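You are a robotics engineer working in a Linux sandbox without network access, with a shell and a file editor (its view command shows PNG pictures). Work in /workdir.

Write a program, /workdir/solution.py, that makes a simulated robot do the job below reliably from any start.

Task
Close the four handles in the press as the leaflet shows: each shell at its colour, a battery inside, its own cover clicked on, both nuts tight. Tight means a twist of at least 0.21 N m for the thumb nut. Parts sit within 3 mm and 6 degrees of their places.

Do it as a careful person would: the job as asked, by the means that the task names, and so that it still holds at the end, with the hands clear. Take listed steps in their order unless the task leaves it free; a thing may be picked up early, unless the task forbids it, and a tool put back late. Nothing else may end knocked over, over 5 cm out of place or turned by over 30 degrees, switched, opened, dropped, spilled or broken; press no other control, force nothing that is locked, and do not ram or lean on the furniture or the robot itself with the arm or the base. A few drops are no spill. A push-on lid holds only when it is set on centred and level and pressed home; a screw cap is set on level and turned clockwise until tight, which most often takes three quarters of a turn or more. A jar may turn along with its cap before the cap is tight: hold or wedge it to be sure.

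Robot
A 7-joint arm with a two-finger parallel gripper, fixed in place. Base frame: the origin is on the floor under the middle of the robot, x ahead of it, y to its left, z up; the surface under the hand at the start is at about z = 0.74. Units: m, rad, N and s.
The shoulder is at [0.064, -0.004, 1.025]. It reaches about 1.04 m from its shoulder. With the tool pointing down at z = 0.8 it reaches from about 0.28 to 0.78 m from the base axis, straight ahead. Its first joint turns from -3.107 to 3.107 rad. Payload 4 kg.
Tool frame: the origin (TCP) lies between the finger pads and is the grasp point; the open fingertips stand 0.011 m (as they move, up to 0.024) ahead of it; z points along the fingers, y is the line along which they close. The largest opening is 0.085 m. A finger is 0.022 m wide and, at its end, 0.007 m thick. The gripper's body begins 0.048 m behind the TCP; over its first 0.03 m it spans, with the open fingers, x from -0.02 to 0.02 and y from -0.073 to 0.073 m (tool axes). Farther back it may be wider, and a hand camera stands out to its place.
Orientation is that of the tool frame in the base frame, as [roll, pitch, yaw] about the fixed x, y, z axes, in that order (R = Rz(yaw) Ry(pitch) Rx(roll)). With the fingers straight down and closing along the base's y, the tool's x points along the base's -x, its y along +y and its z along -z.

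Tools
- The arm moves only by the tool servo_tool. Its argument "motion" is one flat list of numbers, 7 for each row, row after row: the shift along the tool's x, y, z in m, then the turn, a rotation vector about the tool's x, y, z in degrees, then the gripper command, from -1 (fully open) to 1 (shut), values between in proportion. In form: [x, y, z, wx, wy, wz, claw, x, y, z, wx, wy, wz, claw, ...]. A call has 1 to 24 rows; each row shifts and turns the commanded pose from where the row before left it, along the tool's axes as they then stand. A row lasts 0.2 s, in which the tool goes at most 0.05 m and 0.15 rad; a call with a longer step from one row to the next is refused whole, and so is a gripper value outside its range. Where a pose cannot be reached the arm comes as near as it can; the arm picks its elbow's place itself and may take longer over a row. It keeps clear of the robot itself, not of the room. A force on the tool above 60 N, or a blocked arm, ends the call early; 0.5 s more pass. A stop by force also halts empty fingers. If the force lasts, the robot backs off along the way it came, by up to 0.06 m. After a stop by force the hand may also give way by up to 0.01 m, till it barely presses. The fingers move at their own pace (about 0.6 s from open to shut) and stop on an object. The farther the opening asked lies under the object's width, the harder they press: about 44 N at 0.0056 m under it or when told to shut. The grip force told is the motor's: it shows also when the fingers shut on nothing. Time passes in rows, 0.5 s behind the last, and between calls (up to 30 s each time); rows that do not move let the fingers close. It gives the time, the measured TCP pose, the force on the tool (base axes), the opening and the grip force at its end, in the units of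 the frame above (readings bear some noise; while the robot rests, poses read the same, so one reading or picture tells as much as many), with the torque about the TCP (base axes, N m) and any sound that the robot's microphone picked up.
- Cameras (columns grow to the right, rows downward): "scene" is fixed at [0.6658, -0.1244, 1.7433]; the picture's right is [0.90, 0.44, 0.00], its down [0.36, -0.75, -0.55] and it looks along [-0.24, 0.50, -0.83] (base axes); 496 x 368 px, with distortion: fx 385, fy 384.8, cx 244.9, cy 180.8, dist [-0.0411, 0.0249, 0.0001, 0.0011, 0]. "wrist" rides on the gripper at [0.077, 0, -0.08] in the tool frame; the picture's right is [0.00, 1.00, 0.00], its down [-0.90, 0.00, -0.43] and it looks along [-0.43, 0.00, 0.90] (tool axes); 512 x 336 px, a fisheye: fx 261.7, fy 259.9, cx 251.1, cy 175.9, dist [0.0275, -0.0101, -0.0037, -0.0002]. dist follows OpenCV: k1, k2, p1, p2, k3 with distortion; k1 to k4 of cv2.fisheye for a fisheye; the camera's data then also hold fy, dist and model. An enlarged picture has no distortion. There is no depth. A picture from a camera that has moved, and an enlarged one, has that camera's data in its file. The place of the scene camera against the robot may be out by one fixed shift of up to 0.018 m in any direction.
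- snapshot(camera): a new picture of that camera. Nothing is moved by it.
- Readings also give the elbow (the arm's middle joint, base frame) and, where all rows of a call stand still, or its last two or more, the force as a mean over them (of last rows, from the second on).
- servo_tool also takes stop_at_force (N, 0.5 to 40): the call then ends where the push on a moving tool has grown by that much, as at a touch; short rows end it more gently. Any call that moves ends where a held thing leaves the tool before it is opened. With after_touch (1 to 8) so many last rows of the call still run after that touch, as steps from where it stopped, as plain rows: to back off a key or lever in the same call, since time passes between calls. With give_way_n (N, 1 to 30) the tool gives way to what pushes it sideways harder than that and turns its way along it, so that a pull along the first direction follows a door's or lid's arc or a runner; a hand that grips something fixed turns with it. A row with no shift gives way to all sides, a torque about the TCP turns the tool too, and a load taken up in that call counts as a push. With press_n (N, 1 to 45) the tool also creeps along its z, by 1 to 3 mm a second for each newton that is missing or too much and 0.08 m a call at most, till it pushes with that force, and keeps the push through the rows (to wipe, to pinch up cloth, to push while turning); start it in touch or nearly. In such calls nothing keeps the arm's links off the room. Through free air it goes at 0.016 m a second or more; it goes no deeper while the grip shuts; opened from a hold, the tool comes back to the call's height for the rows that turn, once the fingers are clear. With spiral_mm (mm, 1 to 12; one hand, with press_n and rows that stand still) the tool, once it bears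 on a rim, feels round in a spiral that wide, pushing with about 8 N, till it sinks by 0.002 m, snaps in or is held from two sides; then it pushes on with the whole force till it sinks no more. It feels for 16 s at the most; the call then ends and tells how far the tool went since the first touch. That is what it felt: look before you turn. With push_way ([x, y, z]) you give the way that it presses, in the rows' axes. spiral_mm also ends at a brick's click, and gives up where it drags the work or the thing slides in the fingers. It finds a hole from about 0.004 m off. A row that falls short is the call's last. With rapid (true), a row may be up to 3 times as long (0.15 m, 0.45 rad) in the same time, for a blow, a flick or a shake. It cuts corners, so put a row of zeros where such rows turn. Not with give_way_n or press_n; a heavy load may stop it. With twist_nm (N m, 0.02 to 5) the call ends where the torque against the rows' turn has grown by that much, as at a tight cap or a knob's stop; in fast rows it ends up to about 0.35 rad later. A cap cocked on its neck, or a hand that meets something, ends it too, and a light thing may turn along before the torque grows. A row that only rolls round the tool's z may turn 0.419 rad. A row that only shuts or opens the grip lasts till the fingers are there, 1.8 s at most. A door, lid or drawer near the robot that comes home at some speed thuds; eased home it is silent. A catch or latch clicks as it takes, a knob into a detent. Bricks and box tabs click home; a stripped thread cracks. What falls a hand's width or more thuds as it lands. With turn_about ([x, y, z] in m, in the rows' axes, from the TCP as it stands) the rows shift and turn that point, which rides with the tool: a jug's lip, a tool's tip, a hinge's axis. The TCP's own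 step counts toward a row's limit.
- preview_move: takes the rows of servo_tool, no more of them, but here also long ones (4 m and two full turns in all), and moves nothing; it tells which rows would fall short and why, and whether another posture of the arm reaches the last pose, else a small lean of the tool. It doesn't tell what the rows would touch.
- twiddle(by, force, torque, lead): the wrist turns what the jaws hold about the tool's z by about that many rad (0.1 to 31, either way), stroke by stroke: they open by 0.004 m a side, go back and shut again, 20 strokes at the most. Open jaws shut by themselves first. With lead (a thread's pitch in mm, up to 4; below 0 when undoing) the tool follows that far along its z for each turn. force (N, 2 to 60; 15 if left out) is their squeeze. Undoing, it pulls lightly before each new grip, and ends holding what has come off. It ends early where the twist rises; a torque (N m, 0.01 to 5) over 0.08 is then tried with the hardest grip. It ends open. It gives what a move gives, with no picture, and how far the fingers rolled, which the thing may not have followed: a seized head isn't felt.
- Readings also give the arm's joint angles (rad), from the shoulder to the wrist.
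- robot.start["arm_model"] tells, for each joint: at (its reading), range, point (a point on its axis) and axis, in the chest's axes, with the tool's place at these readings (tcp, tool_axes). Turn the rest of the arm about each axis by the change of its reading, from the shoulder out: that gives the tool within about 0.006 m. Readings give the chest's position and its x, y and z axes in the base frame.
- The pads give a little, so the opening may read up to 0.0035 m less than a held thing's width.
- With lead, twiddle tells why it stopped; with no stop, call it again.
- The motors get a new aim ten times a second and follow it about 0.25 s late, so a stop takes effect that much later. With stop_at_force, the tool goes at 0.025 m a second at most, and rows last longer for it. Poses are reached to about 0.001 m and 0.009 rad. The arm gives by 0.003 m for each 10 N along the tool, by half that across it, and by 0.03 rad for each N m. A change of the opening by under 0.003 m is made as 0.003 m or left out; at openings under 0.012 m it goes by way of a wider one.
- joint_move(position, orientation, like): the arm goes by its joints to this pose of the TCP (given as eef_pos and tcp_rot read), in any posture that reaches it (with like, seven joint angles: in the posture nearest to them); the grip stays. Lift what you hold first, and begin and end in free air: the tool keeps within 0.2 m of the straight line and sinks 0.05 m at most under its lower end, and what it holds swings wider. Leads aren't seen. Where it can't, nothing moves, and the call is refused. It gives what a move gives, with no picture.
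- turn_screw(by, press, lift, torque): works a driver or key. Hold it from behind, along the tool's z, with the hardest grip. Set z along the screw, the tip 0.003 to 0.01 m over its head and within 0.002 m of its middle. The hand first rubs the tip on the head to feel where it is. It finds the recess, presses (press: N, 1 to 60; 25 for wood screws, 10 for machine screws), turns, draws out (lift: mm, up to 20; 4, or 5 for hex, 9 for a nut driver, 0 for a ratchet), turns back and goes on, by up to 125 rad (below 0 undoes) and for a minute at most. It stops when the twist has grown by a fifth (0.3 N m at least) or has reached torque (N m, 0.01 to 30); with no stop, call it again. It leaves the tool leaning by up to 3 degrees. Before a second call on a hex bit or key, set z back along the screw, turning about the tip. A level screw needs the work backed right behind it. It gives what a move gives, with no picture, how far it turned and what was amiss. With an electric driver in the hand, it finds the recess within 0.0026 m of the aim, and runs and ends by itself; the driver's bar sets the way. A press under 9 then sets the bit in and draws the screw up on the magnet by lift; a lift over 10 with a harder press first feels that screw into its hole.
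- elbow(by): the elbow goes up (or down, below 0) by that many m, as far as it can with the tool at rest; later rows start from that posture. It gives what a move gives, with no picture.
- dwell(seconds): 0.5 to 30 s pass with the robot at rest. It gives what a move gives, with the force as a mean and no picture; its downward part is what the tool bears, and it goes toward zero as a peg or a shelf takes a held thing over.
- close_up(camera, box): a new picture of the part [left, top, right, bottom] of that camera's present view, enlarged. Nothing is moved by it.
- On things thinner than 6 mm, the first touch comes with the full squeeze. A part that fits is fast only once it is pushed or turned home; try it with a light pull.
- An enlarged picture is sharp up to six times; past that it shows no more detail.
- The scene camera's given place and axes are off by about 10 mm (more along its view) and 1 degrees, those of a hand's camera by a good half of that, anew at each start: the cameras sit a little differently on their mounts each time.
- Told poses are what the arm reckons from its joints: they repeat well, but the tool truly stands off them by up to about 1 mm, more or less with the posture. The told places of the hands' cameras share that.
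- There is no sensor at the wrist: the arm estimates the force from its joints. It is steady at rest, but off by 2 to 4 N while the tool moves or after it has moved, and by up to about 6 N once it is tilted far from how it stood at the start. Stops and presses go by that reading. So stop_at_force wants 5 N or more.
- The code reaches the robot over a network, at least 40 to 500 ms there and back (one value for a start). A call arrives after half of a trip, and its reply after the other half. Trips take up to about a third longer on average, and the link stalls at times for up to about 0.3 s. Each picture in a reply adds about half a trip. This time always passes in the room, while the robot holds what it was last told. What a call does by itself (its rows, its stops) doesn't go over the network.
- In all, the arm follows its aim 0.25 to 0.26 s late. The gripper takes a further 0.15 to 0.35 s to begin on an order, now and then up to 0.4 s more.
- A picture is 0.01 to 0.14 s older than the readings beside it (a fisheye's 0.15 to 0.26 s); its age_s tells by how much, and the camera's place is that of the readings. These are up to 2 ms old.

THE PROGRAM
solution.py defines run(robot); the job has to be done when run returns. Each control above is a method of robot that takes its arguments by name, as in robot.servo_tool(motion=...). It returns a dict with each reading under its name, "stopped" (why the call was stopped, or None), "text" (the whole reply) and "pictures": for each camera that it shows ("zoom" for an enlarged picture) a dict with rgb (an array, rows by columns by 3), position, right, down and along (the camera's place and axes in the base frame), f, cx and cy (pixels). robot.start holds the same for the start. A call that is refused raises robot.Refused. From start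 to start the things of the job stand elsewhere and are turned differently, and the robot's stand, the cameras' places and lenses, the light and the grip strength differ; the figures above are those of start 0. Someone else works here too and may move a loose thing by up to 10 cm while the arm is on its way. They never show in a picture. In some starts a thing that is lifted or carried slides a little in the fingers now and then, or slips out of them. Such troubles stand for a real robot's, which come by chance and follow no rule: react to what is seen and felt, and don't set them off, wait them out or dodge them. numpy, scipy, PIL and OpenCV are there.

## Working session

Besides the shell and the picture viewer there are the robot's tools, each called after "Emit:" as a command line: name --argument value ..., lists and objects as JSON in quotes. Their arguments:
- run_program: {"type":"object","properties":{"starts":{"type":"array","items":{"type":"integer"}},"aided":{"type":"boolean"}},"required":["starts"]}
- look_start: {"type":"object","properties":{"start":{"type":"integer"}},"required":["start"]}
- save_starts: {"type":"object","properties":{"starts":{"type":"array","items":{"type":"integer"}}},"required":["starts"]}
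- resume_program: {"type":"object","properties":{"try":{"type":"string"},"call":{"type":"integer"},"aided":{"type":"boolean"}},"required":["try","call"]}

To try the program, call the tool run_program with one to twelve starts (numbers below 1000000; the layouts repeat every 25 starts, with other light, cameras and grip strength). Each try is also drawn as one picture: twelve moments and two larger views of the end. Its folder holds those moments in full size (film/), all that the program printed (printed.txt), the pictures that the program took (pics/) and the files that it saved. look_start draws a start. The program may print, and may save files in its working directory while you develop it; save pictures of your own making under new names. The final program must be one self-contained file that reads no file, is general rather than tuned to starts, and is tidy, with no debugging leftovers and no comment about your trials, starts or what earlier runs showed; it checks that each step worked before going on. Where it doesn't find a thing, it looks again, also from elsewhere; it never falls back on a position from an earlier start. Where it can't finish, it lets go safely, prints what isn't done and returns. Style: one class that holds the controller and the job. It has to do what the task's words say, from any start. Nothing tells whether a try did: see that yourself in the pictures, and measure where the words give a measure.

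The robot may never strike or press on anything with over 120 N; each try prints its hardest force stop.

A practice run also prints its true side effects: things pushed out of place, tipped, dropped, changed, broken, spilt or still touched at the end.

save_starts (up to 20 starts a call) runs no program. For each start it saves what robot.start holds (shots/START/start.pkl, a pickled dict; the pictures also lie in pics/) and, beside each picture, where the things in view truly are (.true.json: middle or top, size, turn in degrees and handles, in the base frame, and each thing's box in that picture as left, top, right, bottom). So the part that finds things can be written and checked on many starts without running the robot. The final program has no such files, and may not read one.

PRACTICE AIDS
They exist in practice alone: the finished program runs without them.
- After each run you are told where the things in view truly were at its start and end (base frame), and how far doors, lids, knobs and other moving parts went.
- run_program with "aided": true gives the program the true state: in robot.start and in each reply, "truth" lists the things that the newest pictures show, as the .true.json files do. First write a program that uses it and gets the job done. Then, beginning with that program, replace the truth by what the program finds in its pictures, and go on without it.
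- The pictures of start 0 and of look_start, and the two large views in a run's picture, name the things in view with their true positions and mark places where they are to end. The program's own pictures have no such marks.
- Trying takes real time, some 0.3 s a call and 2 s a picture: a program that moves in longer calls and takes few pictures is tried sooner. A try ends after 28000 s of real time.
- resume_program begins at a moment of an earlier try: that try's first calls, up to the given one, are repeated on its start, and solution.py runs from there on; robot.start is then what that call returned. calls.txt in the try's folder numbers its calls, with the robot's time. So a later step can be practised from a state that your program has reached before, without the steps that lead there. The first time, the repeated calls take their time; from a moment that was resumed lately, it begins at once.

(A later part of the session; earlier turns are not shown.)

```bash
cd /workdir; wc -l src/*.py; cat src/a_geometry.py src/b_models.py
```

```text
  101 src/a_geometry.py
  126 src/b_models.py
  123 src/c_arm.py
  242 src/d_vision.py
  132 src/e_finding.py
  176 src/e_strays.py
  145 src/f_grasps.py
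  784 src/g_job.py
 1829 total
"""Closes four handles in the press: shells, batteries, covers, clamp bar and thumb nuts.

Lengths are in mm and angles in degrees, except joint angles. A pose is a 4 x 4 matrix.
A thing's frame lies in the middle of its underside, with x along it (toward the fork).
The press's frame lies in the middle of the plate's top, with x away from the colour labels.
"""
from functools import cache
from itertools import product, takewhile
from types import SimpleNamespace as Item

import cv2
import numpy as np
from numpy.linalg import inv, norm
from scipy.optimize import least_squares, linear_sum_assignment
from scipy.signal import fftconvolve
from scipy.spatial import ConvexHull
from scipy.spatial.transform import Rotation


# ---------------------------------------------------------------- poses

def pose(x=0, y=0, z=0, rx=0, ry=0, rz=0):
    """A pose from a shift and a rotation vector; arrays give a stack of poses."""
    v = np.stack(np.broadcast_arrays(x, y, z, rx, ry, rz), -1).astype(float)
    T = np.tile(np.eye(4), v.shape[:-1] + (1, 1))
    T[..., :3, :3] = Rotation.from_rotvec(v[..., 3:], degrees=True).as_matrix()
    T[..., :3, 3] = v[..., :3]
    return T


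def vector(T):
    """The shift and the rotation vector of a pose."""
    return np.r_[T[:3, 3], Rotation.from_matrix(T[:3, :3]).as_rotvec(degrees=True)]


def moved(T, points):
    return np.asarray(points, float) @ np.swapaxes(T[..., :3, :3], -1, -2) + T[..., None, :3, 3]


def raised(T, height):
    return pose(z=height) @ T


def backed(T, distance):
    """A tool pose drawn back as nearly upward as can be without moving along the line in which the fingers close."""
    up = [0, 0, 1] - T[2, 1] * T[:3, 1]
    return pose(*distance * up / norm(up)) @ T


def turning(a, b):
    """The least turn that takes one direction to another."""
    axis = np.cross(a, b)
    return pose(0, 0, 0, *axis * np.degrees(np.arctan2(norm(axis), np.dot(a, b))) / max(norm(axis), 1e-9))


def wrap(angle):
    return (angle + 180) % 360 - 180


def heading(T):
    return np.degrees(np.arctan2(T[1, 0], T[0, 0]))


def slant(T):
    """The angle between a pose's z axis and the vertical."""
    return np.degrees(np.arccos(min(abs(T[2, 2]), 1)))


def apart(A, B):
    """The level distance between two poses."""
    return norm(A[:2, 3] - B[:2, 3])


def rect(x0, x1, y0, y1, z):
    return np.array([[x0, y0, z], [x1, y0, z], [x1, y1, z], [x0, y1, z]], float)


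def block(x0, x1, y0, y1, z0, z1):
    return np.vstack([rect(x0, x1, y0, y1, z0), rect(x0, x1, y0, y1, z1)])


def disc(x, y, z, radius):
    a = np.arange(20) * np.pi / 10
    return np.c_[x + radius * np.cos(a), y + radius * np.sin(a), np.full(len(a), z)]


def cylinder(x, y, z0, z1, radius):
    return np.vstack([disc(x, y, z0, radius), disc(x, y, z1, radius)])


def is_solid(points):
    return len(points) > 4 and np.ptp(points[:, 2]) > 0


def lattice(x0, x1, y0, y1, z0, z1, step):
    """Points on the faces of a block."""
    axes = [np.linspace(a, b, int(np.ceil(abs(b - a) / step)) + 1) for a, b in ((x0, x1), (y0, y1), (z0, z1))]
    P = np.stack(np.meshgrid(*axes), -1).reshape(-1, 3)
    return P[((P == [x0, y0, z0]) | (P == [x1, y1, z1])).any(1)]


# ---------------------------------------------------------------- the things of the job
# A shape is a list of convex parts, each with the contrast that its outline shows.

BRIGHT, DARK, ANY, UNSEEN = 1, -1, 0, None
SIDES = (-1, 1)
TABLE_Z = 740
PLATE_HEIGHT = 13.6
NEST_Y = (-105, -35, 35, 105)
STUDS = ((-4, -158), (-4, 158))
STUD_HEIGHT = 60
PLATE = rect(-75, 75, -179, 179, 0)
SEARCH_PLACES = ((-150, 380), (-170, 130), (-170, -130), (-150, -380), (80, -400), (70, -140), (70, 140), (80, 400))
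LEAFLET = np.array([[0, -210, 0], [0, 210, 0], [193, 210, 265], [193, -210, 265]], float)


def label(y):
    return rect(-72.1, -55, y - 24, y + 24, 0)


def press_shape():
    shape = [(PLATE, BRIGHT)]
    shape += [(disc(62.1 * a, 166.3 * b, 0, 2), DARK) for a, b in product(SIDES, SIDES)]
    guide = ((0, 0), (6, 0), (6, 36), (3, 36), (0, 31.2))
    for y in NEST_Y:
        shape.append((label(y), ANY))
        for x, s in product((-34, 30), SIDES):
            shape.append((np.array([[x + 6 * e, y + s * (22.6 + d), z] for e in SIDES for d, z in guide]), DARK))
        for x, s, half in ((-45.1, -1, 12), (61.05, 1, 20)):
            shape.append((np.array([[x + s * d, y + half * e, z] for e in SIDES for d, z in guide]), DARK))
        shape.append((np.vstack([block(38.45, 61, y - 10.5, y + 10.5, 0, 8), rect(41.5, 61, y - 7.5, y + 7.5, 12)]), DARK))
    for x, y in STUDS:
        shape += [(cylinder(x, y, 0, 36, 9), UNSEEN), (cylinder(x, y, 36, STUD_HEIGHT, 4), UNSEEN)]
    return shape


def shell_shape():
    parts = [rect(-52.5, -51.4, -19, 19, 27), rect(27.3, 28.55, -10.5, 10.5, 7.5), disc(12.2, 15.45, 16.5, 2)]
    for s in SIDES:
        parts += [rect(-49, 37, 20.4 * s, 21.9 * s, 27), disc(-47.7, 16.7 * s, 26, 2), disc(45.8, 16.4 * s, 17.5, 2.25),
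                  rect(50.05, 51.6, 13 * s, 17 * s, 16.4), rect(44.5, 50, 11.8 * s, 12.95 * s, 16.4)]
    return [(part, BRIGHT) for part in parts]


def cover_shape():
    flank = ((22, 0), (22, 1.5), (20.7, 4.7), (17.6, 6))
    parts = [[[x, s * y, z] for s in SIDES for y, z in flank for x in (-51 + z / 15, 20.2)]]
    for s in SIDES:
        parts.append([[x, s * y, z] for y, z in flank + ((12.95, 6), (12.95, 0)) for x in (15, 45.6)]
                     + [[51.6, s * y, z] for y in (12.95, 22) for z in (0, 1.9)])
    return [(np.array(part, float), ANY) for part in parts]


def battery_shape():
    return [(rect(-18, 18, -10, 10, 24), BRIGHT)]


def bar_shape():
    return [(rect(-174, 174, -11, 11, 17), BRIGHT)] + [(disc(158 * s, 0, 17, 5.1), DARK) for s in SIDES]


def nut_shape():
    return [(disc(0, 0, 17, 6.1), BRIGHT), (cylinder(0, 0, 3.5, 17, 16), DARK)]


PRESS = press_shape()

# size: length, width, height. turn: the turn after which it looks the same. stands: the heights over the table
# at which it is looked for. score, share: how well its outline must match.
KINDS = {
    'shell': Item(shape=shell_shape(), size=(105, 44, 27), turn=360, count=4, stands=(0,), score=0.2, share=0.72),
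    'battery': Item(shape=battery_shape(), size=(53, 38, 24), turn=180, count=4, stands=(0,), score=0.6, share=0.93),
    'cover': Item(shape=cover_shape(), size=(103, 44, 6), turn=360, count=4, stands=(13, 0), score=0.65, share=0.6),
    'bar': Item(shape=bar_shape(), size=(348, 22, 17), turn=180, count=1, stands=(0,), score=0.25, share=0.75),
    'nut': Item(shape=nut_shape(), size=(32, 32, 17), turn=0, count=2, stands=(0,), score=0.3, share=0.8),
}
CLOSE_SHAPES = {'bar': [(rect(-174, 174, -11, 11, 17), ANY)],
                'nut': [(disc(0, 0, 17, 6.1), BRIGHT), (disc(0, 0, 17, 4.35), DARK)]}
HUES = {'blue': 208, 'yellow': 50, 'green': 146, 'pink': 338}
SHELL_IN_NEST, BATTERY_IN_SHELL, COVER_ON_SHELL = pose(8.7), pose(-17.6, 0, 1.6), pose(-2.6, 0, 27.2)
BAR_ON_STUDS = pose(-4, 0, 34, rz=90)
NUT_ON_TIP, NUT_ON_BAR = 58.7, 50.4
NUT_TORQUE = 0.32


def close_shape(kind):
    return CLOSE_SHAPES.get(kind, KINDS[kind].shape)


def body(kind, T=np.eye(4), margin=0):
    """The corners of a convex body that holds a thing."""
    length, width, height = KINDS[kind].size
    x, y = length / 2 + margin, width / 2 + margin
    return moved(T, cylinder(0, 0, 0, height, x) if kind == 'nut' else block(-x, x, -y, y, 0, height))


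@cache
def skin(kind):
    """Points all over that body."""
    length, width, height = KINDS[kind].size
    if kind == 'nut':
        return np.vstack([body(kind), cylinder(0, 0, 0, height, 8)])
    return lattice(-length / 2, length / 2, -width / 2, width / 2, 0, height, 8)


def middle(kind):
    return pose(z=KINDS[kind].size[2] / 2)


def press_bodies(T):
    return [moved(T, points) for points, _ in PRESS if is_solid(points) or points is PLATE]


def leaflet_bodies(T):
    """The leaning leaflet as a flight of steps."""
    return [moved(T, rect(193 * k / 60, 230, -210, 210, 265 * (k + 1) / 60)) for k in range(60)]


def rest_bodies(covers):
    """The board and the rails of the cover rest, where most of the covers' poses agree that it stands."""
    votes = np.array([T @ pose(x, y, -13) for T, x, y in product(covers, (-71, 74), (-38, 38))])
    agree = norm(votes[:, None, :2, 3] - votes[:, :2, 3], axis=2) < 8
    votes = votes[agree[agree.sum(1).argmax()]]
    T = pose(*votes[:, :3, 3].mean(0), rz=heading(votes[0]))
    return [moved(T, block(-131, 131, -71, 71, 0, 4))] + [moved(T, block(x - 4, x + 4, -70, 70, 4, 13)) for x in (-104, -41, 41, 104)]
```

```bash
cd /workdir; cat src/c_arm.py src/d_vision.py
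```

```text
# ---------------------------------------------------------------- the arm and its hand

DOWN = pose(rx=180)
CAMERA_PLACE = np.array([77, 0, -80])
FULLY_OPEN = 85
ROW_SHIFT, CARRY_SHIFT, ROW_TURN = 46, 22, 8
GRID_CORNER, GRID_SIZE = np.array([-550, -800]), (1200, 1600)


def fingertip(opening):
    """How far the fingertips stand ahead of the TCP."""
    return 24 - 57.15 * (0.996 - np.sqrt(1 - (opening / 114.3 - 0.09) ** 2))


def finger_blocks(opening):
    y, z = opening / 2, fingertip(opening)
    links = ((11, 0, 7, 0, 8), (11, 0, 11, 8, 36), (19, -1, 13, 35, 70), (13, 13, 32, 42, 70))
    return [(-x, x, s * (y + y0), s * (y + y1), z - z1, z - z0) for s in SIDES for x, y0, y1, z0, z1 in links]


def hand_blocks(opening):
    """The fingers, the gripper's body, the cameras and the wrist, in the tool's frame."""
    return finger_blocks(opening) + [(-20, 20, -73, 73, -78, -48), (-46, 46, -46, 46, -360, -78), (46, 104, -24, 24, -125, -66),
                                     (-72, -46, -26, 26, -135, -88), (46, 85, -52, 52, -215, -140)]


@cache
def hand_points(opening, step):
    """Points all over the hand, a step apart on the fingers."""
    return np.vstack([lattice(*b, step if b[5] > -30 and b[4] > -60 else 16) for b in hand_blocks(opening)])


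@cache
def hand_outline(opening):
    corners = np.vstack([block(*b) for b in hand_blocks(opening)])
    return corners[ConvexHull(corners).vertices]


def arm_measures(start):
    model = start['arm_model']
    joints = 1000 * np.array([*model['point'], model['tcp']])
    shoulder = 1000 * np.array(start['chest position']) + [joints[0, 0], joints[0, 1], joints[1, 2]]
    return Item(shoulder=shoulder, lengths=norm(np.diff(joints[1::2], axis=0), axis=1))


def joint_angles(arm, T):
    """The joint angles that put the tool at T with the elbow up."""
    upper, fore, hand = arm.lengths
    wrist = T[..., :3, 3] - hand * T[..., :3, 2] - arm.shoulder
    reach = norm(wrist, axis=-1)
    turn = np.arctan2(wrist[..., 1], wrist[..., 0])
    bend = np.arccos(np.clip((reach ** 2 - upper ** 2 - fore ** 2) / (2 * upper * fore), -1, 1))
    lean = np.arccos(wrist[..., 2] / reach) - np.arctan2(fore * np.sin(bend), upper + fore * np.cos(bend))
    M = pose(ry=-np.degrees(lean + bend)) @ pose(rz=-np.degrees(turn)) @ T @ pose(rz=180)
    sign = np.where(M[..., 0, 2] < 0, -1, 1)
    return np.stack([turn, lean, 0 * turn, bend, -np.arctan2(sign * M[..., 1, 2], sign * M[..., 0, 2]),
                     sign * np.arccos(np.clip(M[..., 2, 2], -1, 1)),
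                     -np.arctan2(sign * M[..., 2, 1], -sign * M[..., 2, 0])], -1)


def reachable(arm, T, slack=0):
    q = abs(joint_angles(arm, T))
    return ((q[..., 3] > 0.35 - slack) & (q[..., 3] < 2.47 + slack / 4) & (q[..., 4] < 1.2 + 2 * slack)
            & (q[..., 5] < 1.9 + slack / 2) & (q[..., 6] < 2.75 + slack))


def bearing(arm, T):
    return np.degrees(np.arctan2(T[1, 3] - arm.shoulder[1], T[0, 3] - arm.shoulder[0]))


def route(arm, A, B, lift=0, pull=0):
    """The way of the tool from A to B, bowed upward and toward the robot, as a function of 0 to 1.

    The tool turns the way round that the last joint allows."""
    def split(T):
        tilt = turning([0, 0, -1], T[:3, 2])
        return vector(tilt)[3:], heading(inv(tilt) @ T)

    (tilt_a, yaw_a), (tilt_b, yaw_b) = split(A), split(B)
    turn = wrap(yaw_b - yaw_a)
    if abs(turn) > 20:
        turn = wrap(yaw_b - bearing(arm, B)) - wrap(yaw_a - bearing(arm, A)) + wrap(bearing(arm, B) - bearing(arm, A))
    inward = (arm.shoulder - (A[:3, 3] + B[:3, 3]) / 2) * [1, 1, 0]
    bow = pull * inward / norm(inward) + [0, 0, lift]

    def at(s):
        place = A[:3, 3] + np.outer(s, B[:3, 3] - A[:3, 3]) + np.outer(1 - (2 * s - 1) ** 6, bow)
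        return pose(*place.T, *(tilt_a + np.outer(s, tilt_b - tilt_a)).T) @ pose(rz=yaw_a + s * turn) @ DOWN
    return at


def waypoints(way, shift=ROW_SHIFT, turn=ROW_TURN):
    """Poses along a way, one for each row, with a soft start and a soft end."""
    s = np.linspace(0, 1, 200)
    T = way(s)
    steps = inv(T[:-1]) @ T[1:]
    turns = np.degrees(Rotation.from_matrix(steps[:, :3, :3]).magnitude())
    effort = np.r_[0, np.cumsum(np.maximum(norm(steps[:, :3, 3], axis=1) / shift, turns / turn) + 1e-9)]
    rows = np.arange(np.ceil(effort[-1] + 1.6))
    done = np.cumsum(np.minimum(np.minimum(rows, rows[::-1]) * 0.4 + 0.4, 1))
    return way(np.interp(done / done[-1] * effort[-1], effort, s))


def height_map(frame, bodies, margin):
    """The heights of convex bodies, widened by a margin, on a grid of 1 mm in the press's frame."""
    heights = np.full(GRID_SIZE, -PLATE_HEIGHT, np.float32)
    for points in sorted((moved(inv(frame), points) for points in bodies), key=lambda points: points[:, 2].max()):
        hull = cv2.convexHull(np.int32(np.rint(16 * (points[:, :2] - GRID_CORNER)[:, ::-1])))
        cv2.fillConvexPoly(heights, hull, float(points[:, 2].max()), shift=4)
    return Item(frame=frame, heights=cv2.dilate(heights, cv2.getStructuringElement(cv2.MORPH_ELLIPSE, (2 * margin + 1,) * 2)))


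def clearances(ground, T, points):
    """How far each point of a body at pose T stays above a height map."""
    P = moved(inv(ground.frame) @ T, points)
    cell = np.clip(np.rint(P[..., :2] - GRID_CORNER).astype(int), 0, np.subtract(GRID_SIZE, 1))
    return P[..., 2] - ground.heights[cell[..., 0], cell[..., 1]]


def headroom(ground, T, points):
    return clearances(ground, T, points).min(-1)


# ---------------------------------------------------------------- pictures

def make_view(picture, mount=np.eye(4)):
    """A picture in linear light (red, green, blue and their maximum) with its camera's pose."""
    told = pose(*1000 * np.asarray(picture['position']))
    told[:3, :3] = Rotation.from_matrix(np.c_[picture['right'], picture['down'], picture['along']]).as_matrix()
    light = (picture['rgb'].astype(np.float32) / 255) ** 2.2
    hidden = np.pad(np.zeros(np.subtract(light.shape[:2], 8), np.uint8), 4, constant_values=1)
    if picture.get('model') == 'fisheye':
        rows, columns = np.indices(hidden.shape)
        hidden[np.hypot(columns - picture['cx'], rows - picture['cy']) > 1.03 * picture['f']] = 1
    return Item(lens=picture, told=told, pose=told @ mount, light=np.dstack([light, light.max(2)]), hidden=hidden)


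def remounted(view, mount):
    return Item(**{**vars(view), 'pose': view.told @ mount})


def pixels(lens, local):
    """Where points, given in a camera's frame, lie in its picture."""
    x, y, z = np.moveaxis(local, -1, 0)
    if lens.get('model') == 'fisheye':
        radius = np.hypot(x, y) + 1e-9
        angle = np.minimum(np.arctan2(radius, z), 1.5)
        scale = angle * np.polyval([*lens['dist'][::-1], 1], angle ** 2) / radius
        x, y = x * scale, y * scale
    else:
        z = np.maximum(z, np.hypot(x, y) / 5 + 1e-9)
        x, y = x / z, y / z
        if lens.get('model'):
            k1, k2, p1, p2, k3 = lens['dist']
            r2 = x * x + y * y
            gain = np.polyval([k3, k2, k1, 1], r2)
            x, y = x * gain + 2 * p1 * x * y + p2 * (r2 + 2 * x * x), y * gain + p1 * (r2 + 2 * y * y) + 2 * p2 * x * y
    return np.stack([lens['f'] * x + lens['cx'], lens.get('fy', lens['f']) * y + lens['cy']], -1) - 0.5


def project(view, points):
    return pixels(view.lens, moved(inv(view.pose), points))


def sample(image, uv, how=cv2.INTER_LINEAR):
    """An image's values at a grid of pixel positions."""
    return cv2.remap(image, uv.astype(np.float32), None, how, borderMode=cv2.BORDER_REPLICATE)


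def covered(mask, uv):
    return sample(mask, uv[None], cv2.INTER_NEAREST)[0] > 0


def pixel_size(view, T):
    return norm(T[:3, 3] - view.pose[:3, 3]) / view.lens['f']


def outline(view, points, T, step):
    """A closed chain of points round the outline of a convex part at pose T, in the part's frame."""
    if is_solid(points):
        local = moved(inv(view.pose) @ T, points)
        flat = local[:, :2] / np.maximum(local[:, 2:], 1)
        points = points[cv2.convexHull(flat.astype(np.float32), returnPoints=False)[:, 0]]
    ends = np.roll(points, -1, 0)
    counts = np.maximum(norm(ends - points, axis=1) / step, 1).astype(int)
    side = np.repeat(np.arange(len(points)), counts)
    along = (np.arange(len(side)) - (np.cumsum(counts) - counts)[side]) / counts[side]
    return points[side] + (ends - points)[side] * along[:, None]


def fill(mask, uv):
    cv2.fillPoly(mask, [np.rint(16 * uv).astype(np.int32)], 1, shift=4)


def without(view, bodies):
    """The same view with all that lies in line with these convex bodies left out."""
    hidden = view.hidden.copy()
    for points in bodies:
        fill(hidden, project(view, outline(view, points, np.eye(4), 8)))
    return Item(**{**vars(view), 'hidden': hidden})


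def share_in_view(view, points):
    return 1 - covered(view.hidden, project(view, points)).mean()


def colour_at(view, points):
    """The middle colour, in linear light, of those of the points that show."""
    uv = project(view, points)
    shown = ~covered(view.hidden, uv)
    return np.median(sample(view.light, uv[None])[0, shown if shown.any() else slice(None), :3], 0)


def tint(colour):
    """Hue, saturation and value."""
    return cv2.cvtColor(np.float32([[colour]]) ** (1 / 2.2), cv2.COLOR_RGB2HSV)[0, 0]


# ---------------------------------------------------------------- fitting shapes to pictures

def edge_points(view, shape, T, spacing=4):
    """Points on a shape's outlines that should show, with their normals in the picture."""
    solids, rows = view.hidden.copy(), []
    top = max(points[:, 2].max() for points, _ in shape)
    for points, contrast in shape:
        chain = outline(view, points, T, spacing * pixel_size(view, T))
        uv = project(view, moved(T, chain))
        if is_solid(points):
            fill(solids, uv)
        if contrast is not UNSEEN:
            along = np.roll(uv, -1, 0) - uv
            turn = np.sign(np.sum(uv[:, 0] * along[:, 1] - uv[:, 1] * along[:, 0]))
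            normal = turn * along[:, ::-1] * [1, -1] / (norm(along, axis=1)[:, None] + 1e-9)
            marks = np.tile([contrast, is_solid(points), points[:, 2].min() == top], (len(uv), 1))
            rows.append(np.c_[(chain + np.roll(chain, -1, 0)) / 2, uv + along / 2, normal, marks])
    rows = np.vstack(rows)
    uv, normal, solid, on_top = rows[:, 3:5], rows[:, 5:7], rows[:, 8] > 0, rows[:, 9] > 0
    inner, outer = uv - 2 * normal, uv + 2.5 * normal
    unseen = (covered(view.hidden, inner) | covered(view.hidden, outer)
              | ~on_top & (covered(solids, outer) | ~solid & covered(solids, inner)))
    rows = rows[~unseen]
    return Item(points=rows[:, :3], normal=rows[:, 5:7], contrast=rows[:, 7], shown=1 - unseen.mean())


def edge_strength(rise, contrast):
    """How well outward changes of colour agree with the contrast that is expected."""
    return np.where(contrast == ANY, norm(rise[..., :3], axis=-1) / 1.5, -contrast * rise[..., 3])


def nearest_edges(view, edges, T, reach):
    """Where the best edge lies on each point's normal, within reach pixels, and whether there is one."""
    uv, normal = project(view, moved(T, edges.points)), edges.normal
    offsets = np.arange(-reach - 2.5, reach + 2.6, 0.25)
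    line = uv[:, None] + normal[:, None] * offsets[:, None]
    profile = sum(sample(view.light, line + side * normal[:, None, ::-1] * [1, -1], cv2.INTER_CUBIC) for side in (-1, 0, 1))
    profile = cv2.GaussianBlur(profile / 3, (17, 1), 2.8)
    strength = edge_strength(2 * (profile[:, 2:] - profile[:, :-2]), edges.contrast[:, None])[:, 8:-8]
    offsets, level = offsets[10:-10], profile[:, 10:-10, 3]
    before, middle, after = strength[:, :-2], strength[:, 1:-1], strength[:, 2:]
    peaks = (middle > before) & (middle >= after) & (middle > 0.025 * (level + 0.03))
    best = np.arange(len(uv)), (peaks * middle / (level + 0.03) / (1 + (offsets / reach) ** 2)).argmax(1)
    shift = 0.125 * (before - after)[best] / np.minimum((before - 2 * middle + after)[best], -1e-9)
    return uv + normal * (offsets[best[1]] + shift)[:, None], peaks[best]


def rough_fit(views, shape, T, spread, blurs=(3, 2, 1.2), tries=1500, pivot=np.eye(4)):
    """Tries poses round T, in ever smaller spreads, for the one whose outlines lie best on edges.

    The spread is given for shifts along and turns about the axes of the pivot, a frame on the shape."""
    random, best = np.random.default_rng(0), np.zeros(6)

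    def at(v):
        return T @ pivot @ pose(*v) @ inv(pivot)

    for stage, blur in enumerate(blurs):
        steps = best + random.uniform(-1, 1, (tries, 6)) * spread / 3 ** stage
        steps[0], score = best, 0
        for view in views:
            edges = edge_points(view, shape, at(best), 8)
            if len(edges.points):
                soft = np.log(cv2.GaussianBlur(view.light, (0, 0), blur) + 0.02)
                uv = project(view, moved(at(steps.T), edges.points))
                rise = sample(soft, uv + blur * edges.normal) - sample(soft, uv - blur * edges.normal)
                score = score + np.tanh(edge_strength(rise, edges.contrast) / 0.25).sum(1)
        best = steps[np.argmax(score)]
    return at(best)


def fine_fit(views, shape, T, spread, reaches=(4, 2.5, 2), pivot=np.eye(4), mount_spread=np.zeros(6)):
    """Least-squares fit of a shape's pose, and of the camera's mount if that has a spread.

    Gives the pose, the mount's correction, the share of outline points that lie on an edge
    and the share that could be seen."""
    scale = np.r_[spread, mount_spread].astype(float)
    free, v, share, shown = np.flatnonzero(scale), np.zeros(12), 0, 0

    def at(v):
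        return T @ pivot @ pose(*v[:6]) @ inv(pivot)

    def misfit(v, matches):
        T_now, mount = at(v), pose(*v[6:])
        return np.concatenate([np.sum((pixels(view.lens, moved(inv(view.pose @ mount) @ T_now, points)) - uv) * normal, 1)
                               for view, points, uv, normal in matches])

    for reach in reaches:
        matches, expected, shown = [], 0, 0
        for view in views:
            turned = Item(**{**vars(view), 'pose': view.pose @ pose(*v[6:])})
            edges = edge_points(turned, shape, at(v))
            if len(edges.points):
                uv, found = nearest_edges(turned, edges, at(v), reach)
                matches.append((view, edges.points[found], uv[found], edges.normal[found]))
                expected, shown = expected + len(found), max(shown, edges.shown)
        if sum(len(match[1]) for match in matches) < 8:
            share = 0
            break
        errors = misfit(v, matches)
        slopes = np.array([(misfit(v + 0.01 * np.eye(12)[i], matches) - errors) / 0.01 for i in free]).T
        change, prior = np.zeros(len(free)), 1 / scale[free] ** 2
        for width in np.geomspace(reach / 2, reach / 5, 6):
            weighted = slopes.T / (1 + ((errors + slopes @ change) / width) ** 2)
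            change = -np.linalg.solve(weighted @ slopes + np.diag(prior), weighted @ errors + prior * v[free])
        v[free] += change
        share = np.sum(abs(errors + slopes @ change) < 0.6 * reach) / expected
    return Item(pose=at(v), mount=pose(*v[6:]), share=share, shown=shown)


def proposals(view, shape, turn, window, half, step, count):
    """The poses, level with a square window, at which a shape seen from above lies best on edges.

    The flux of the picture's unit gradients through an outline is the sum of their divergence
    inside it, so one correlation scores all places for one turn."""
    top = max(points[:, 2].max() for points, _ in shape)
    radius = int(max(norm(points[:, :2], axis=1).max() for points, _ in shape) / step) + 3
    axis = np.arange(-half, half + step, step)
    x, y = np.meshgrid(axis, axis)
    uv = project(view, moved(window, np.c_[x.ravel(), y.ravel(), np.full(x.size, top)])).reshape(x.shape + (2,))
    blur = max(0.4 * step / pixel_size(view, window), 0.3)
    image = np.log(cv2.GaussianBlur(sample(cv2.GaussianBlur(view.light[..., 3], (0, 0), blur), uv), (0, 0), 0.6) + 0.02)
    gy, gx = np.gradient(image)
    gain = (sample(view.hidden, uv, cv2.INTER_NEAREST) == 0) / np.sqrt(gx ** 2 + gy ** 2 + 0.06 ** 2)
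    flux = np.float32(-np.gradient(gx * gain, axis=1) - np.gradient(gy * gain, axis=0))

    size, centre = 8 * (2 * radius + 1), 8 * radius + 3.5
    layers = np.zeros((2, size, size), np.uint8)
    for points, contrast in shape:
        fill(layers[int(contrast == DARK)], cv2.convexHull(np.float32(points[:, :2] * 8 / step + centre))[:, 0])
    drawing = np.float32(layers[0]) - layers[1]
    length = np.hypot(*np.gradient(cv2.GaussianBlur(drawing, (0, 0), 1))).sum() / 8
    angles = np.linspace(0, turn, max(int(turn * radius / 100), 1), endpoint=False)
    score, angle_at = np.full(flux.shape, -1, np.float32), np.zeros(flux.shape)
    for angle in angles:
        turned = cv2.warpAffine(drawing, cv2.getRotationMatrix2D((centre, centre), -angle, 1), (size, size))
        kernel = cv2.resize(turned, (size // 8, size // 8), interpolation=cv2.INTER_AREA) / length
        now = cv2.filter2D(flux, -1, kernel, borderType=cv2.BORDER_CONSTANT)
        angle_at[now > score] = angle
        score = np.maximum(score, now)
    found = []
    for _ in range(count):
        at = np.unravel_index(score.argmax(), score.shape)
        found.append((score[at], window @ pose(x[at], y[at], rz=angle_at[at])))
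        score[np.hypot(x - x[at], y - y[at]) < 20] = -1
    return found
```

```bash
cd /workdir; cat src/e_finding.py src/e_strays.py
```

```text
# ---------------------------------------------------------------- finding things

def level(T):
    return pose(*T[:3, 3], rz=heading(T))


def refit_press(view, T, spread):
    """The press's pose in one picture, from a guess that may be some way off."""
    T = rough_fit([view], PRESS, T, np.array([spread, spread, 1.5 * spread, 0, 0, spread / 4]), tries=400)
    return fine_fit([view], PRESS, T, [5, 5, 10, 1, 1, 2])


def find_press(view, window, half):
    """The press's pose if it shows in this window of a picture."""
    for _, T in proposals(view, [(PLATE, BRIGHT)], 180, window, half, 7, 5):
        fit = max((refit_press(view, T @ pose(rz=turn), 12) for turn in (0, 180)), key=lambda fit: fit.share)
        if fit.share > 0.82 and fit.shown > 0.3:
            return level(fit.pose)
    return None


def calibrate(views, press):
    """The wrist camera's true seat and the press's pose, from views of the press in several postures."""
    fits = [(view, refit_press(view, press, 16)) for view in views]
    fits = [(view, inv(view.pose) @ fit.pose) for view, fit in fits if fit.share > 0.7]
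    if len(fits) < 4:
        return None

    def misfit(v):
        truly = moved(press @ pose(*v[:3], rz=v[3]), PLATE)
        return np.r_[np.ravel([moved(view.told @ pose(*v[4:]) @ seen, PLATE) - truly for view, seen in fits]), v[4:] / 20]

    v = least_squares(misfit, np.zeros(10), loss='soft_l1').x
    views = [remounted(view, pose(*v[4:])) for view, _ in fits]
    fit = fine_fit(views, PRESS, press @ pose(*v[:3], rz=v[3]), [5, 5, 5, 0, 0, 2], mount_spread=[5, 5, 5, 1, 1, 1])
    return Item(press=fit.pose, mount=pose(*v[4:]) @ fit.mount) if fit.share > 0.75 else None


def find_leaflet(views, press):
    """The pose of the leaflet, which stands behind the press, and whether it was made out."""
    shape, guess = [(LEAFLET, BRIGHT)], press @ pose(170, 0, -PLATE_HEIGHT)
    views = [without(view, [moved(press, block(-75, 75, -179, 179, -PLATE_HEIGHT, 36))]) for view in views]
    T = rough_fit(views, shape, guess, np.array([70, 130, 0, 0, 0, 22]), blurs=(8, 4, 2), tries=2500)
    fit = fine_fit(views, shape, T, [10, 10, 0, 0, 0, 3])
    return fit.pose if fit.share > 0.5 else None


def hue_gap(a, b):
    return abs(wrap(a - b))


def patch(view, T, x0, x1, y0, y1, z):
    """Hue, saturation and value of a level rectangle on a thing."""
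    return tint(colour_at(view, moved(T, lattice(x0, x1, y0, y1, z, z, min(x1 - x0, y1 - y0) / 3))))


def read_labels(views, press):
    """The colours of the four nests."""
    gaps = np.zeros((len(NEST_Y), len(HUES)))
    for view, (nest, y) in product(views, enumerate(NEST_Y)):
        hue, saturation, _ = patch(view, press, -70, -62, y - 22, y + 22, 0)
        gaps[nest] += saturation * hue_gap(hue, np.array(list(HUES.values())))
    return [list(HUES)[k] for k in linear_sum_assignment(gaps)[1]]


def colour_of(view, kind, T):
    """The name of a thing's colour, or None if the colours there don't suit its kind."""
    if kind in ('shell', 'cover'):
        hue, saturation, value = patch(view, T, -45, 15, -20, 20, KINDS[kind].size[2])
        name = min(HUES, key=lambda name: hue_gap(hue, HUES[name]))
        below = patch(view, T, 28, 46, -6, 6, 0)
        if kind == 'cover' and (value < 1.3 * below[2] or (below[1] < 0.22) != (T[2, 3] > TABLE_Z + 6)):
            return None
        return name if saturation > 0.1 and hue_gap(hue, HUES[name]) < 40 else None
    if kind == 'battery':
        _, saturation, value = patch(view, T, -17, 17, -9, 9, 24)
        rim = [patch(view, T, -18, 18, y - 1, y + 1, 24)[2] for y in (-13.5, 13.5)]
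        return 'black' if saturation < 0.25 and max(rim) < 0.9 * value and min(rim) < 0.75 * value else None
    if kind == 'bar':
        hue, saturation, value = patch(view, T, -140, 140, -7, 7, 17)
        saturation = min(saturation, max(patch(view, T, y - 8, y + 8, -4, 4, 17)[1] for y in NEST_Y[1:3]))
        ends = [s for s in SIDES if share_in_view(view, moved(T, disc(158 * s, 0, 17, 11))) == 1]
        holes = [patch(view, T, 158 * s - 2, 158 * s + 2, -2, 2, 17)[2] < 0.8 * value for s in ends]
        return 'red' if hue_gap(hue, 3) < 15 and saturation > 0.4 and holes and all(holes) else None
    ring, top = (tint(colour_at(view, moved(T, disc(0, 0, 17, radius)))) for radius in (5, 11))
    return 'black' if hue_gap(ring[0], 42) < 25 and ring[1] > 0.15 and top[1] < 0.3 and top[2] < 1.1 * ring[2] else None


def obliqueness(view, T):
    return np.degrees(np.arctan2(apart(view.pose, T), view.pose[2, 3] - T[2, 3]))


def lying_spread(kind, shift, height, turn):
    """The spread of the pose of a thing that lies level."""
    return np.array([shift, shift, height, 0, 0, turn * {'nut': 0, 'bar': 0.3}.get(kind, 1)])


def follow(view, thing):
    """The fit of a thing that is looked for where it was last seen."""
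    shape = KINDS[thing.kind].shape
    spread = lying_spread(thing.kind, 3, 0, 2) + [5 * (thing.kind == 'bar'), 0, 0, 0, 0, 0]
    T = rough_fit([view], shape, thing.pose, spread, blurs=(1.5, 1), tries=300)
    return fine_fit([view], shape, T, lying_spread(thing.kind, 3, 0.4, 2), reaches=(2.5, 2))


def loose_thing(kind, colour, T, blur=np.inf, tumbled=False):
    """What is known of a thing. One that has tumbled doesn't lie level on the table."""
    return Item(kind=kind, colour=colour, pose=T, blur=blur, tumbled=tumbled, state='loose')


def find_things(view, kind, window, half):
    """The things of one kind that lie in a square window of the table."""
    spec, found = KINDS[kind], []
    step = max(pixel_size(view, window), 2.5 if kind == 'bar' else 1.2)
    offers = [offer for height in spec.stands
              for offer in proposals(view, spec.shape, spec.turn, raised(window, height), half, step, 3 * spec.count + 3)]
    for score, T in sorted(offers, key=lambda offer: -offer[0]):
        if score < spec.score or obliqueness(view, T) > 45 or any(apart(T, t.pose) < spec.size[0] / 3 for t in found):
            continue
        fits = []
        for turn in (0, 180) if spec.turn == 360 else (0,):
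            spread = lying_spread(kind, 2, 0, 3) + [spec.size[0] / 5, 0, 0, 0, 0, 0]
            start = rough_fit([view], spec.shape, T @ pose(rz=turn), spread, blurs=(1.2, 0.8), tries=400)
            fits.append(fine_fit([view], spec.shape, start, lying_spread(kind, 3, 0.4, 3), reaches=(2.5, 2)))
        fit = max(fits, key=lambda fit: fit.share)
        colour = colour_of(view, kind, fit.pose)
        if colour and fit.share > spec.share and fit.shown > (0.4 if kind == 'bar' else 0.85 if kind == 'battery' else 0.65):
            found.append(loose_thing(kind, colour, fit.pose, pixel_size(view, fit.pose) / fit.shown ** 2))
            view = without(view, [body(kind, fit.pose)])
    return found


# ---------------------------------------------------------------- finding a thing that has fallen
# A sketch is a list of convex parts, each with how it looks. A flat part shows from one side only.

MAT = np.array([0.34, 0.5, 0.41])
SKETCHES = {
    'shell': [(block(-52.5, 28.5, -22, 22, 0, 27), 'own'), (block(28.5, 51, 12, 22, 0, 21), 'own'),
              (block(28.5, 51, -22, -12, 0, 21), 'own'), (rect(-48, 26, -19, 19, 27), 'busy'), (rect(-46, 22, -16, 16, 0)[::-1], 'plain')],
    'battery': [(block(-26, 26, -18.5, 18.5, 0.5, 23.5), 'own'), (rect(-18, 18, -10, 10, 24), 'white')],
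    'cover': [(block(-51, 20.2, -21.7, 21.7, 0, 5), 'own'), (block(20.2, 51, 13, 21.7, 0, 5), 'own'),
              (block(20.2, 51, -21.7, -13, 0, 5), 'own')],
    'bar': [(block(-174, 174, -11, 11, 3, 17), 'own')] + [(rect(y - 15, y + 15, -9, 9, 0)[::-1], 'dark') for y in NEST_Y],
    'nut': [(cylinder(0, 0, 4, 17, 15.7), 'own'), (cylinder(0, 0, 0, 4, 9.5), 'own'),
            (disc(0, 0, 17, 6.1), 'brass'), (disc(0, 0, 0, 6.1)[::-1], 'brass')],
}


def creases(points, step):
    """Short pieces of a convex part's edges: start, end, and the normals of the faces to their left and right."""
    if is_solid(points):
        hull, edges = ConvexHull(points), []
        for (face, corner), other in np.ndenumerate(hull.neighbors):
            (a, b), (left, right) = points[np.delete(hull.simplices[face], corner)], hull.equations[[face, other], :3]
            if np.cross(left, right) @ (b - a) > 1e-6 and face < other:
                edges.append((a, b, left, right))
            elif np.cross(left, right) @ (b - a) < -1e-6 and face < other:
                edges.append((b, a, left, right))
    else:
        normal = np.cross(points[1] - points[0], points[2] - points[1])
        edges = [(a, b, normal, 0 * normal) for a, b in zip(points, np.roll(points, -1, 0))]
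    chains = [(np.linspace(a, b, int(norm(b - a) / step) + 2), left, right) for a, b, left, right in edges]
    return np.array([(a, b, left, right) for chain, left, right in chains for a, b in zip(chain, chain[1:])])


def ramp(values, low, high):
    """Rises from -1 at low to 1 at high."""
    return np.clip(2 * (values - low) / (high - low) - 1, -1, 1)


def likeness(view, kind, colour, known, scale):
    """Maps of how well the pixels suit each look, and a map of the edges' doubled directions.

    The known bodies are given from below, each with its colour. Where they explain a look, it counts for nothing.
    Nothing beyond the table suits."""
    rgb = cv2.GaussianBlur(view.light[..., :3], (0, 0), 0.7) ** (1 / 2.2)
    hue, saturation, _ = cv2.split(cv2.cvtColor(rgb, cv2.COLOR_RGB2HSV))
    mat = (hue_gap(hue, 146) < 22) & (abs(saturation - 0.33) < 0.1) & (view.hidden == 0)
    if mat.mean() > 0.02:
        rgb = np.float32(rgb * MAT / np.median(rgb[mat], 0))
    hue, saturation, value = cv2.split(cv2.cvtColor(rgb, cv2.COLOR_RGB2HSV))
    gy, gx = np.gradient(np.log(cv2.GaussianBlur(rgb, (0, 0), max(0.4 / scale, 0.5)) + 0.05), axis=(0, 1))
    doubled = np.sum((gx + 1j * gy) ** 2, 2) / scale ** 2
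    strength = abs(doubled)
    edges = doubled / (cv2.dilate(strength, np.ones((2 * int(1.3 / scale + 1) + 1,) * 2)) + 0.06 ** 2)
    busy = ramp(cv2.GaussianBlur(strength / (strength + 0.08 ** 2), (0, 0), 1.5 / scale), 0.1, 0.45)

    names, index = [None] + [name for _, name in known], np.zeros(hue.shape, np.int32)
    for k, (points, _) in enumerate(known):
        cv2.fillPoly(index, [np.int32(16 * project(view, outline(view, points, np.eye(4), 8)))], k + 1, shift=4)
    same, yellow, steel = (np.equal(names, name)[index] for name in (colour, 'yellow', 'steel'))

    def hued(wanted, least):
        return np.minimum(ramp(hue_gap(hue, wanted), 24, 12), ramp(saturation, 0.6 * least, least))

    table = np.uint8(index > 0) | cv2.erode(np.uint8(hued(146, 0.25) > 0), np.ones((7, 7)))
    if table.any():
        cv2.fillConvexPoly(table, cv2.convexHull(cv2.findNonZero(table)), 1)

    dark = np.minimum(ramp(saturation * value, 0.085, 0.045), ramp(value + 0.18 * steel, 0.7, 0.54))
    if colour == 'black':
        own = dark
    elif colour == 'red':
        own = hued(4, 0.6)
    elif kind == 'cover':
        own = np.minimum(hued(HUES[colour], 0.18), ramp(value, 0.52, 0.68))
    else:
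        own = hued(HUES[colour], 0.25)
        if colour == 'green':
            own = np.minimum(own, np.maximum(ramp(saturation, 0.34, 0.42), busy))
    too_large = cv2.morphologyEx(np.uint8(own > 0), cv2.MORPH_OPEN, np.ones((int(1.7 * KINDS[kind].size[1] / scale),) * 2))
    own = np.clip(own, np.where(index > 0, -0.6, -1), np.where(table, np.where(same | too_large, 0, 1), -0.6))
    looks = {'own': own, 'busy': busy / 3, 'plain': -busy / 3, 'dark': dark - own,
             'white': np.minimum(ramp(saturation, 0.2, 0.1), ramp(value, 0.4, 0.6)) - own,
             'brass': 4 * (np.minimum(hued(43, 0.5), 1 - yellow) + 0.4)}
    shown = view.hidden == 0
    return {look: image * shown * (table | (look == 'own')) for look, image in looks.items()}, edges * shown * table


def flow(image):
    """A field, as complex numbers, whose flux out of any outline is the image's sum within it."""
    rows, columns = np.ogrid[1 - image.shape[0]:image.shape[0], 1 - image.shape[1]:image.shape[1]]
    return fftconvolve(image, (columns + 1j * rows) / (2 * np.pi * np.maximum(rows ** 2 + columns ** 2, 1)), 'same')


def sketch_scorer(views, kind, colour, known, near):
    """A function that tells how well a stack of poses of a thing suits the pictures' colours and edges."""
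    length, width, _ = KINDS[kind].size
    parts, layers = [(creases(points, length / 40 + 5), look) for points, look in SKETCHES[kind]], []
    for view in views:
        scale = pixel_size(view, near)
        looks, edges = likeness(view, kind, colour, known, scale)
        edges = cv2.GaussianBlur(np.dstack([edges.real, edges.imag]), (0, 0), 0.6 / scale)
        for look in dict.fromkeys(look for _, look in parts):
            field = scale * flow(looks[look])
            layers.append((view, scale, np.vstack([pieces for pieces, its in parts if its == look]),
                           np.float32(np.dstack([field.real, field.imag, edges * (look not in ('busy', 'plain'))]))))

    def score(T):
        total = 0
        for view, scale, pieces, field in layers:
            local = inv(view.pose) @ T
            eye = inv(local)[:, :3, 3]
            left, right = (eye @ pieces[:, k].T > np.sum(pieces[:, 0] * pieces[:, k], 1) + 1e-6 for k in (2, 3))
            start, end = (pixels(view.lens, moved(local, pieces[:, k])) for k in (0, 1))
            normal = (end - start) @ [1j * scale, -scale] * (1.0 * left - right)
            flux, doubled = np.moveaxis(sample(field, (start + end) / 2).view(np.complex64), -1, 0)
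            total += np.real(flux.conj() * normal).sum(1) / (length * width)
            total += np.real(doubled.conj() * normal ** 2 / (abs(normal) + 1e-9)).sum(1) * 0.75 / (length + width)
        return total / len(views)
    return score


def laid_flat(kind, T, floor):
    """The nearest pose in which a thing lies on one of its faces at the height of the floor."""
    up, centre = T[2, :3], pose(*(T @ middle(kind))[:3, 3])
    face = up * [1, 1, 0] if kind == 'nut' and abs(up[2]) < 0.7 else up * (abs(up) == abs(up).max())
    T = centre @ turning(T[:3, :3] @ face, [0, 0, 1]) @ inv(centre) @ T
    return raised(T, floor - body(kind, T)[:, 2].min())


def shows_underside(view, T):
    """From -1 to 1: whether a cover at T shows the ribs that are under the prongs of its fork."""
    x, y = np.meshgrid(np.arange(22, 44, 0.5), (-18, -17, 17, 18))
    uv = project(view, moved(T, np.c_[x.ravel(), y.ravel(), np.full(x.size, 3)])).reshape(x.shape + (2,))
    shade = cv2.GaussianBlur(np.log(sample(view.light[..., 3], uv) + 0.02), (7, 1), 1)
    return ramp(np.median(abs(2 * shade[:, 4:-4] - shade[:, 8:] - shade[:, :-8]), 1).min(), 0.05, 0.25)


def scattered(kind, ground, near, spread, count):
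    """Poses in which a thing might have come to lie round a point."""
    random = np.random.default_rng(0)
    roll, pitch = random.normal(size=(2, count)) * random.choice((4, 25, 100), count)
    T = (pose(*near[:2, 3:] + random.uniform(-spread, spread, (2, count)), rz=random.uniform(0, 360, count))
         @ pose(rx=roll, ry=pitch * min(50 / KINDS[kind].size[0], 1)))
    return raised(T, random.exponential(5, count) - 3 - headroom(ground, T, skin(kind)[::3]))


def find_stray(views, kind, colour, known, ground, T):
    """The pose of a thing that lies anyhow, bred from a stack of guesses, and how well it suits the pictures."""
    length, centre, random = KINDS[kind].size[0], middle(kind), np.random.default_rng(0)
    suits = sketch_scorer(views, kind, colour, known, T.mean(0))
    inside = moved(centre @ np.diag([0.7, 0.7, 0.7, 1]) @ inv(centre), skin(kind)[::3])

    def score(T):
        gaps = clearances(ground, T, inside)
        return suits(T) + np.clip(gaps, -8, 0).mean(1) / 4 - np.maximum(gaps.min(1) - 35, 0) / 10

    def breed(T, count, step, turns=np.eye(4)[None]):
        T = T[np.argsort(-np.concatenate([score(some) for some in np.array_split(T, len(T) // 2000 + 1)]))[:count]]
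        T = (T[:, None] @ turns).reshape(-1, 4, 4)
        spreads, brood = step * np.array([length / 100 + 0.5, 1, 1, 3, 140 / length, 140 / length]), max(300 // len(T), 16)
        for _ in range(4):
            steps = random.normal(size=(len(T) * brood, 6)) * spreads * (random.random((len(T) * brood, 6)) < 0.5)
            steps[::brood] = 0
            trials = np.repeat(T, brood, 0) @ centre @ pose(*steps.T) @ inv(centre)
            T = trials[np.arange(len(T)) * brood + score(trials).reshape(-1, brood).argmax(1)]
        return T

    flips = centre @ np.array([pose(rx=a) @ pose(rz=b) for a in (0, 90, 180, 270) for b in (0, 180)]) @ inv(centre)
    for stage in ((90, 7), (40, 4), (6, 3, flips), (12, 2), (2, 1.2, flips), (6, 1), (4, 0.6), (1, 0.3)):
        T = breed(T, *stage)
    eyes = [(inv(T[0]) @ view.pose)[:3, 3] for view in views]
    if kind == 'cover' and sum(eye[2] / norm(eye) * shows_underside(view, T[0]) for view, eye in zip(views, eyes)) > 0:
        T = breed(breed(T, 1, 0.6, flips[4:5]), 1, 0.3)
    return Item(pose=T[0], score=score(T)[0])
```

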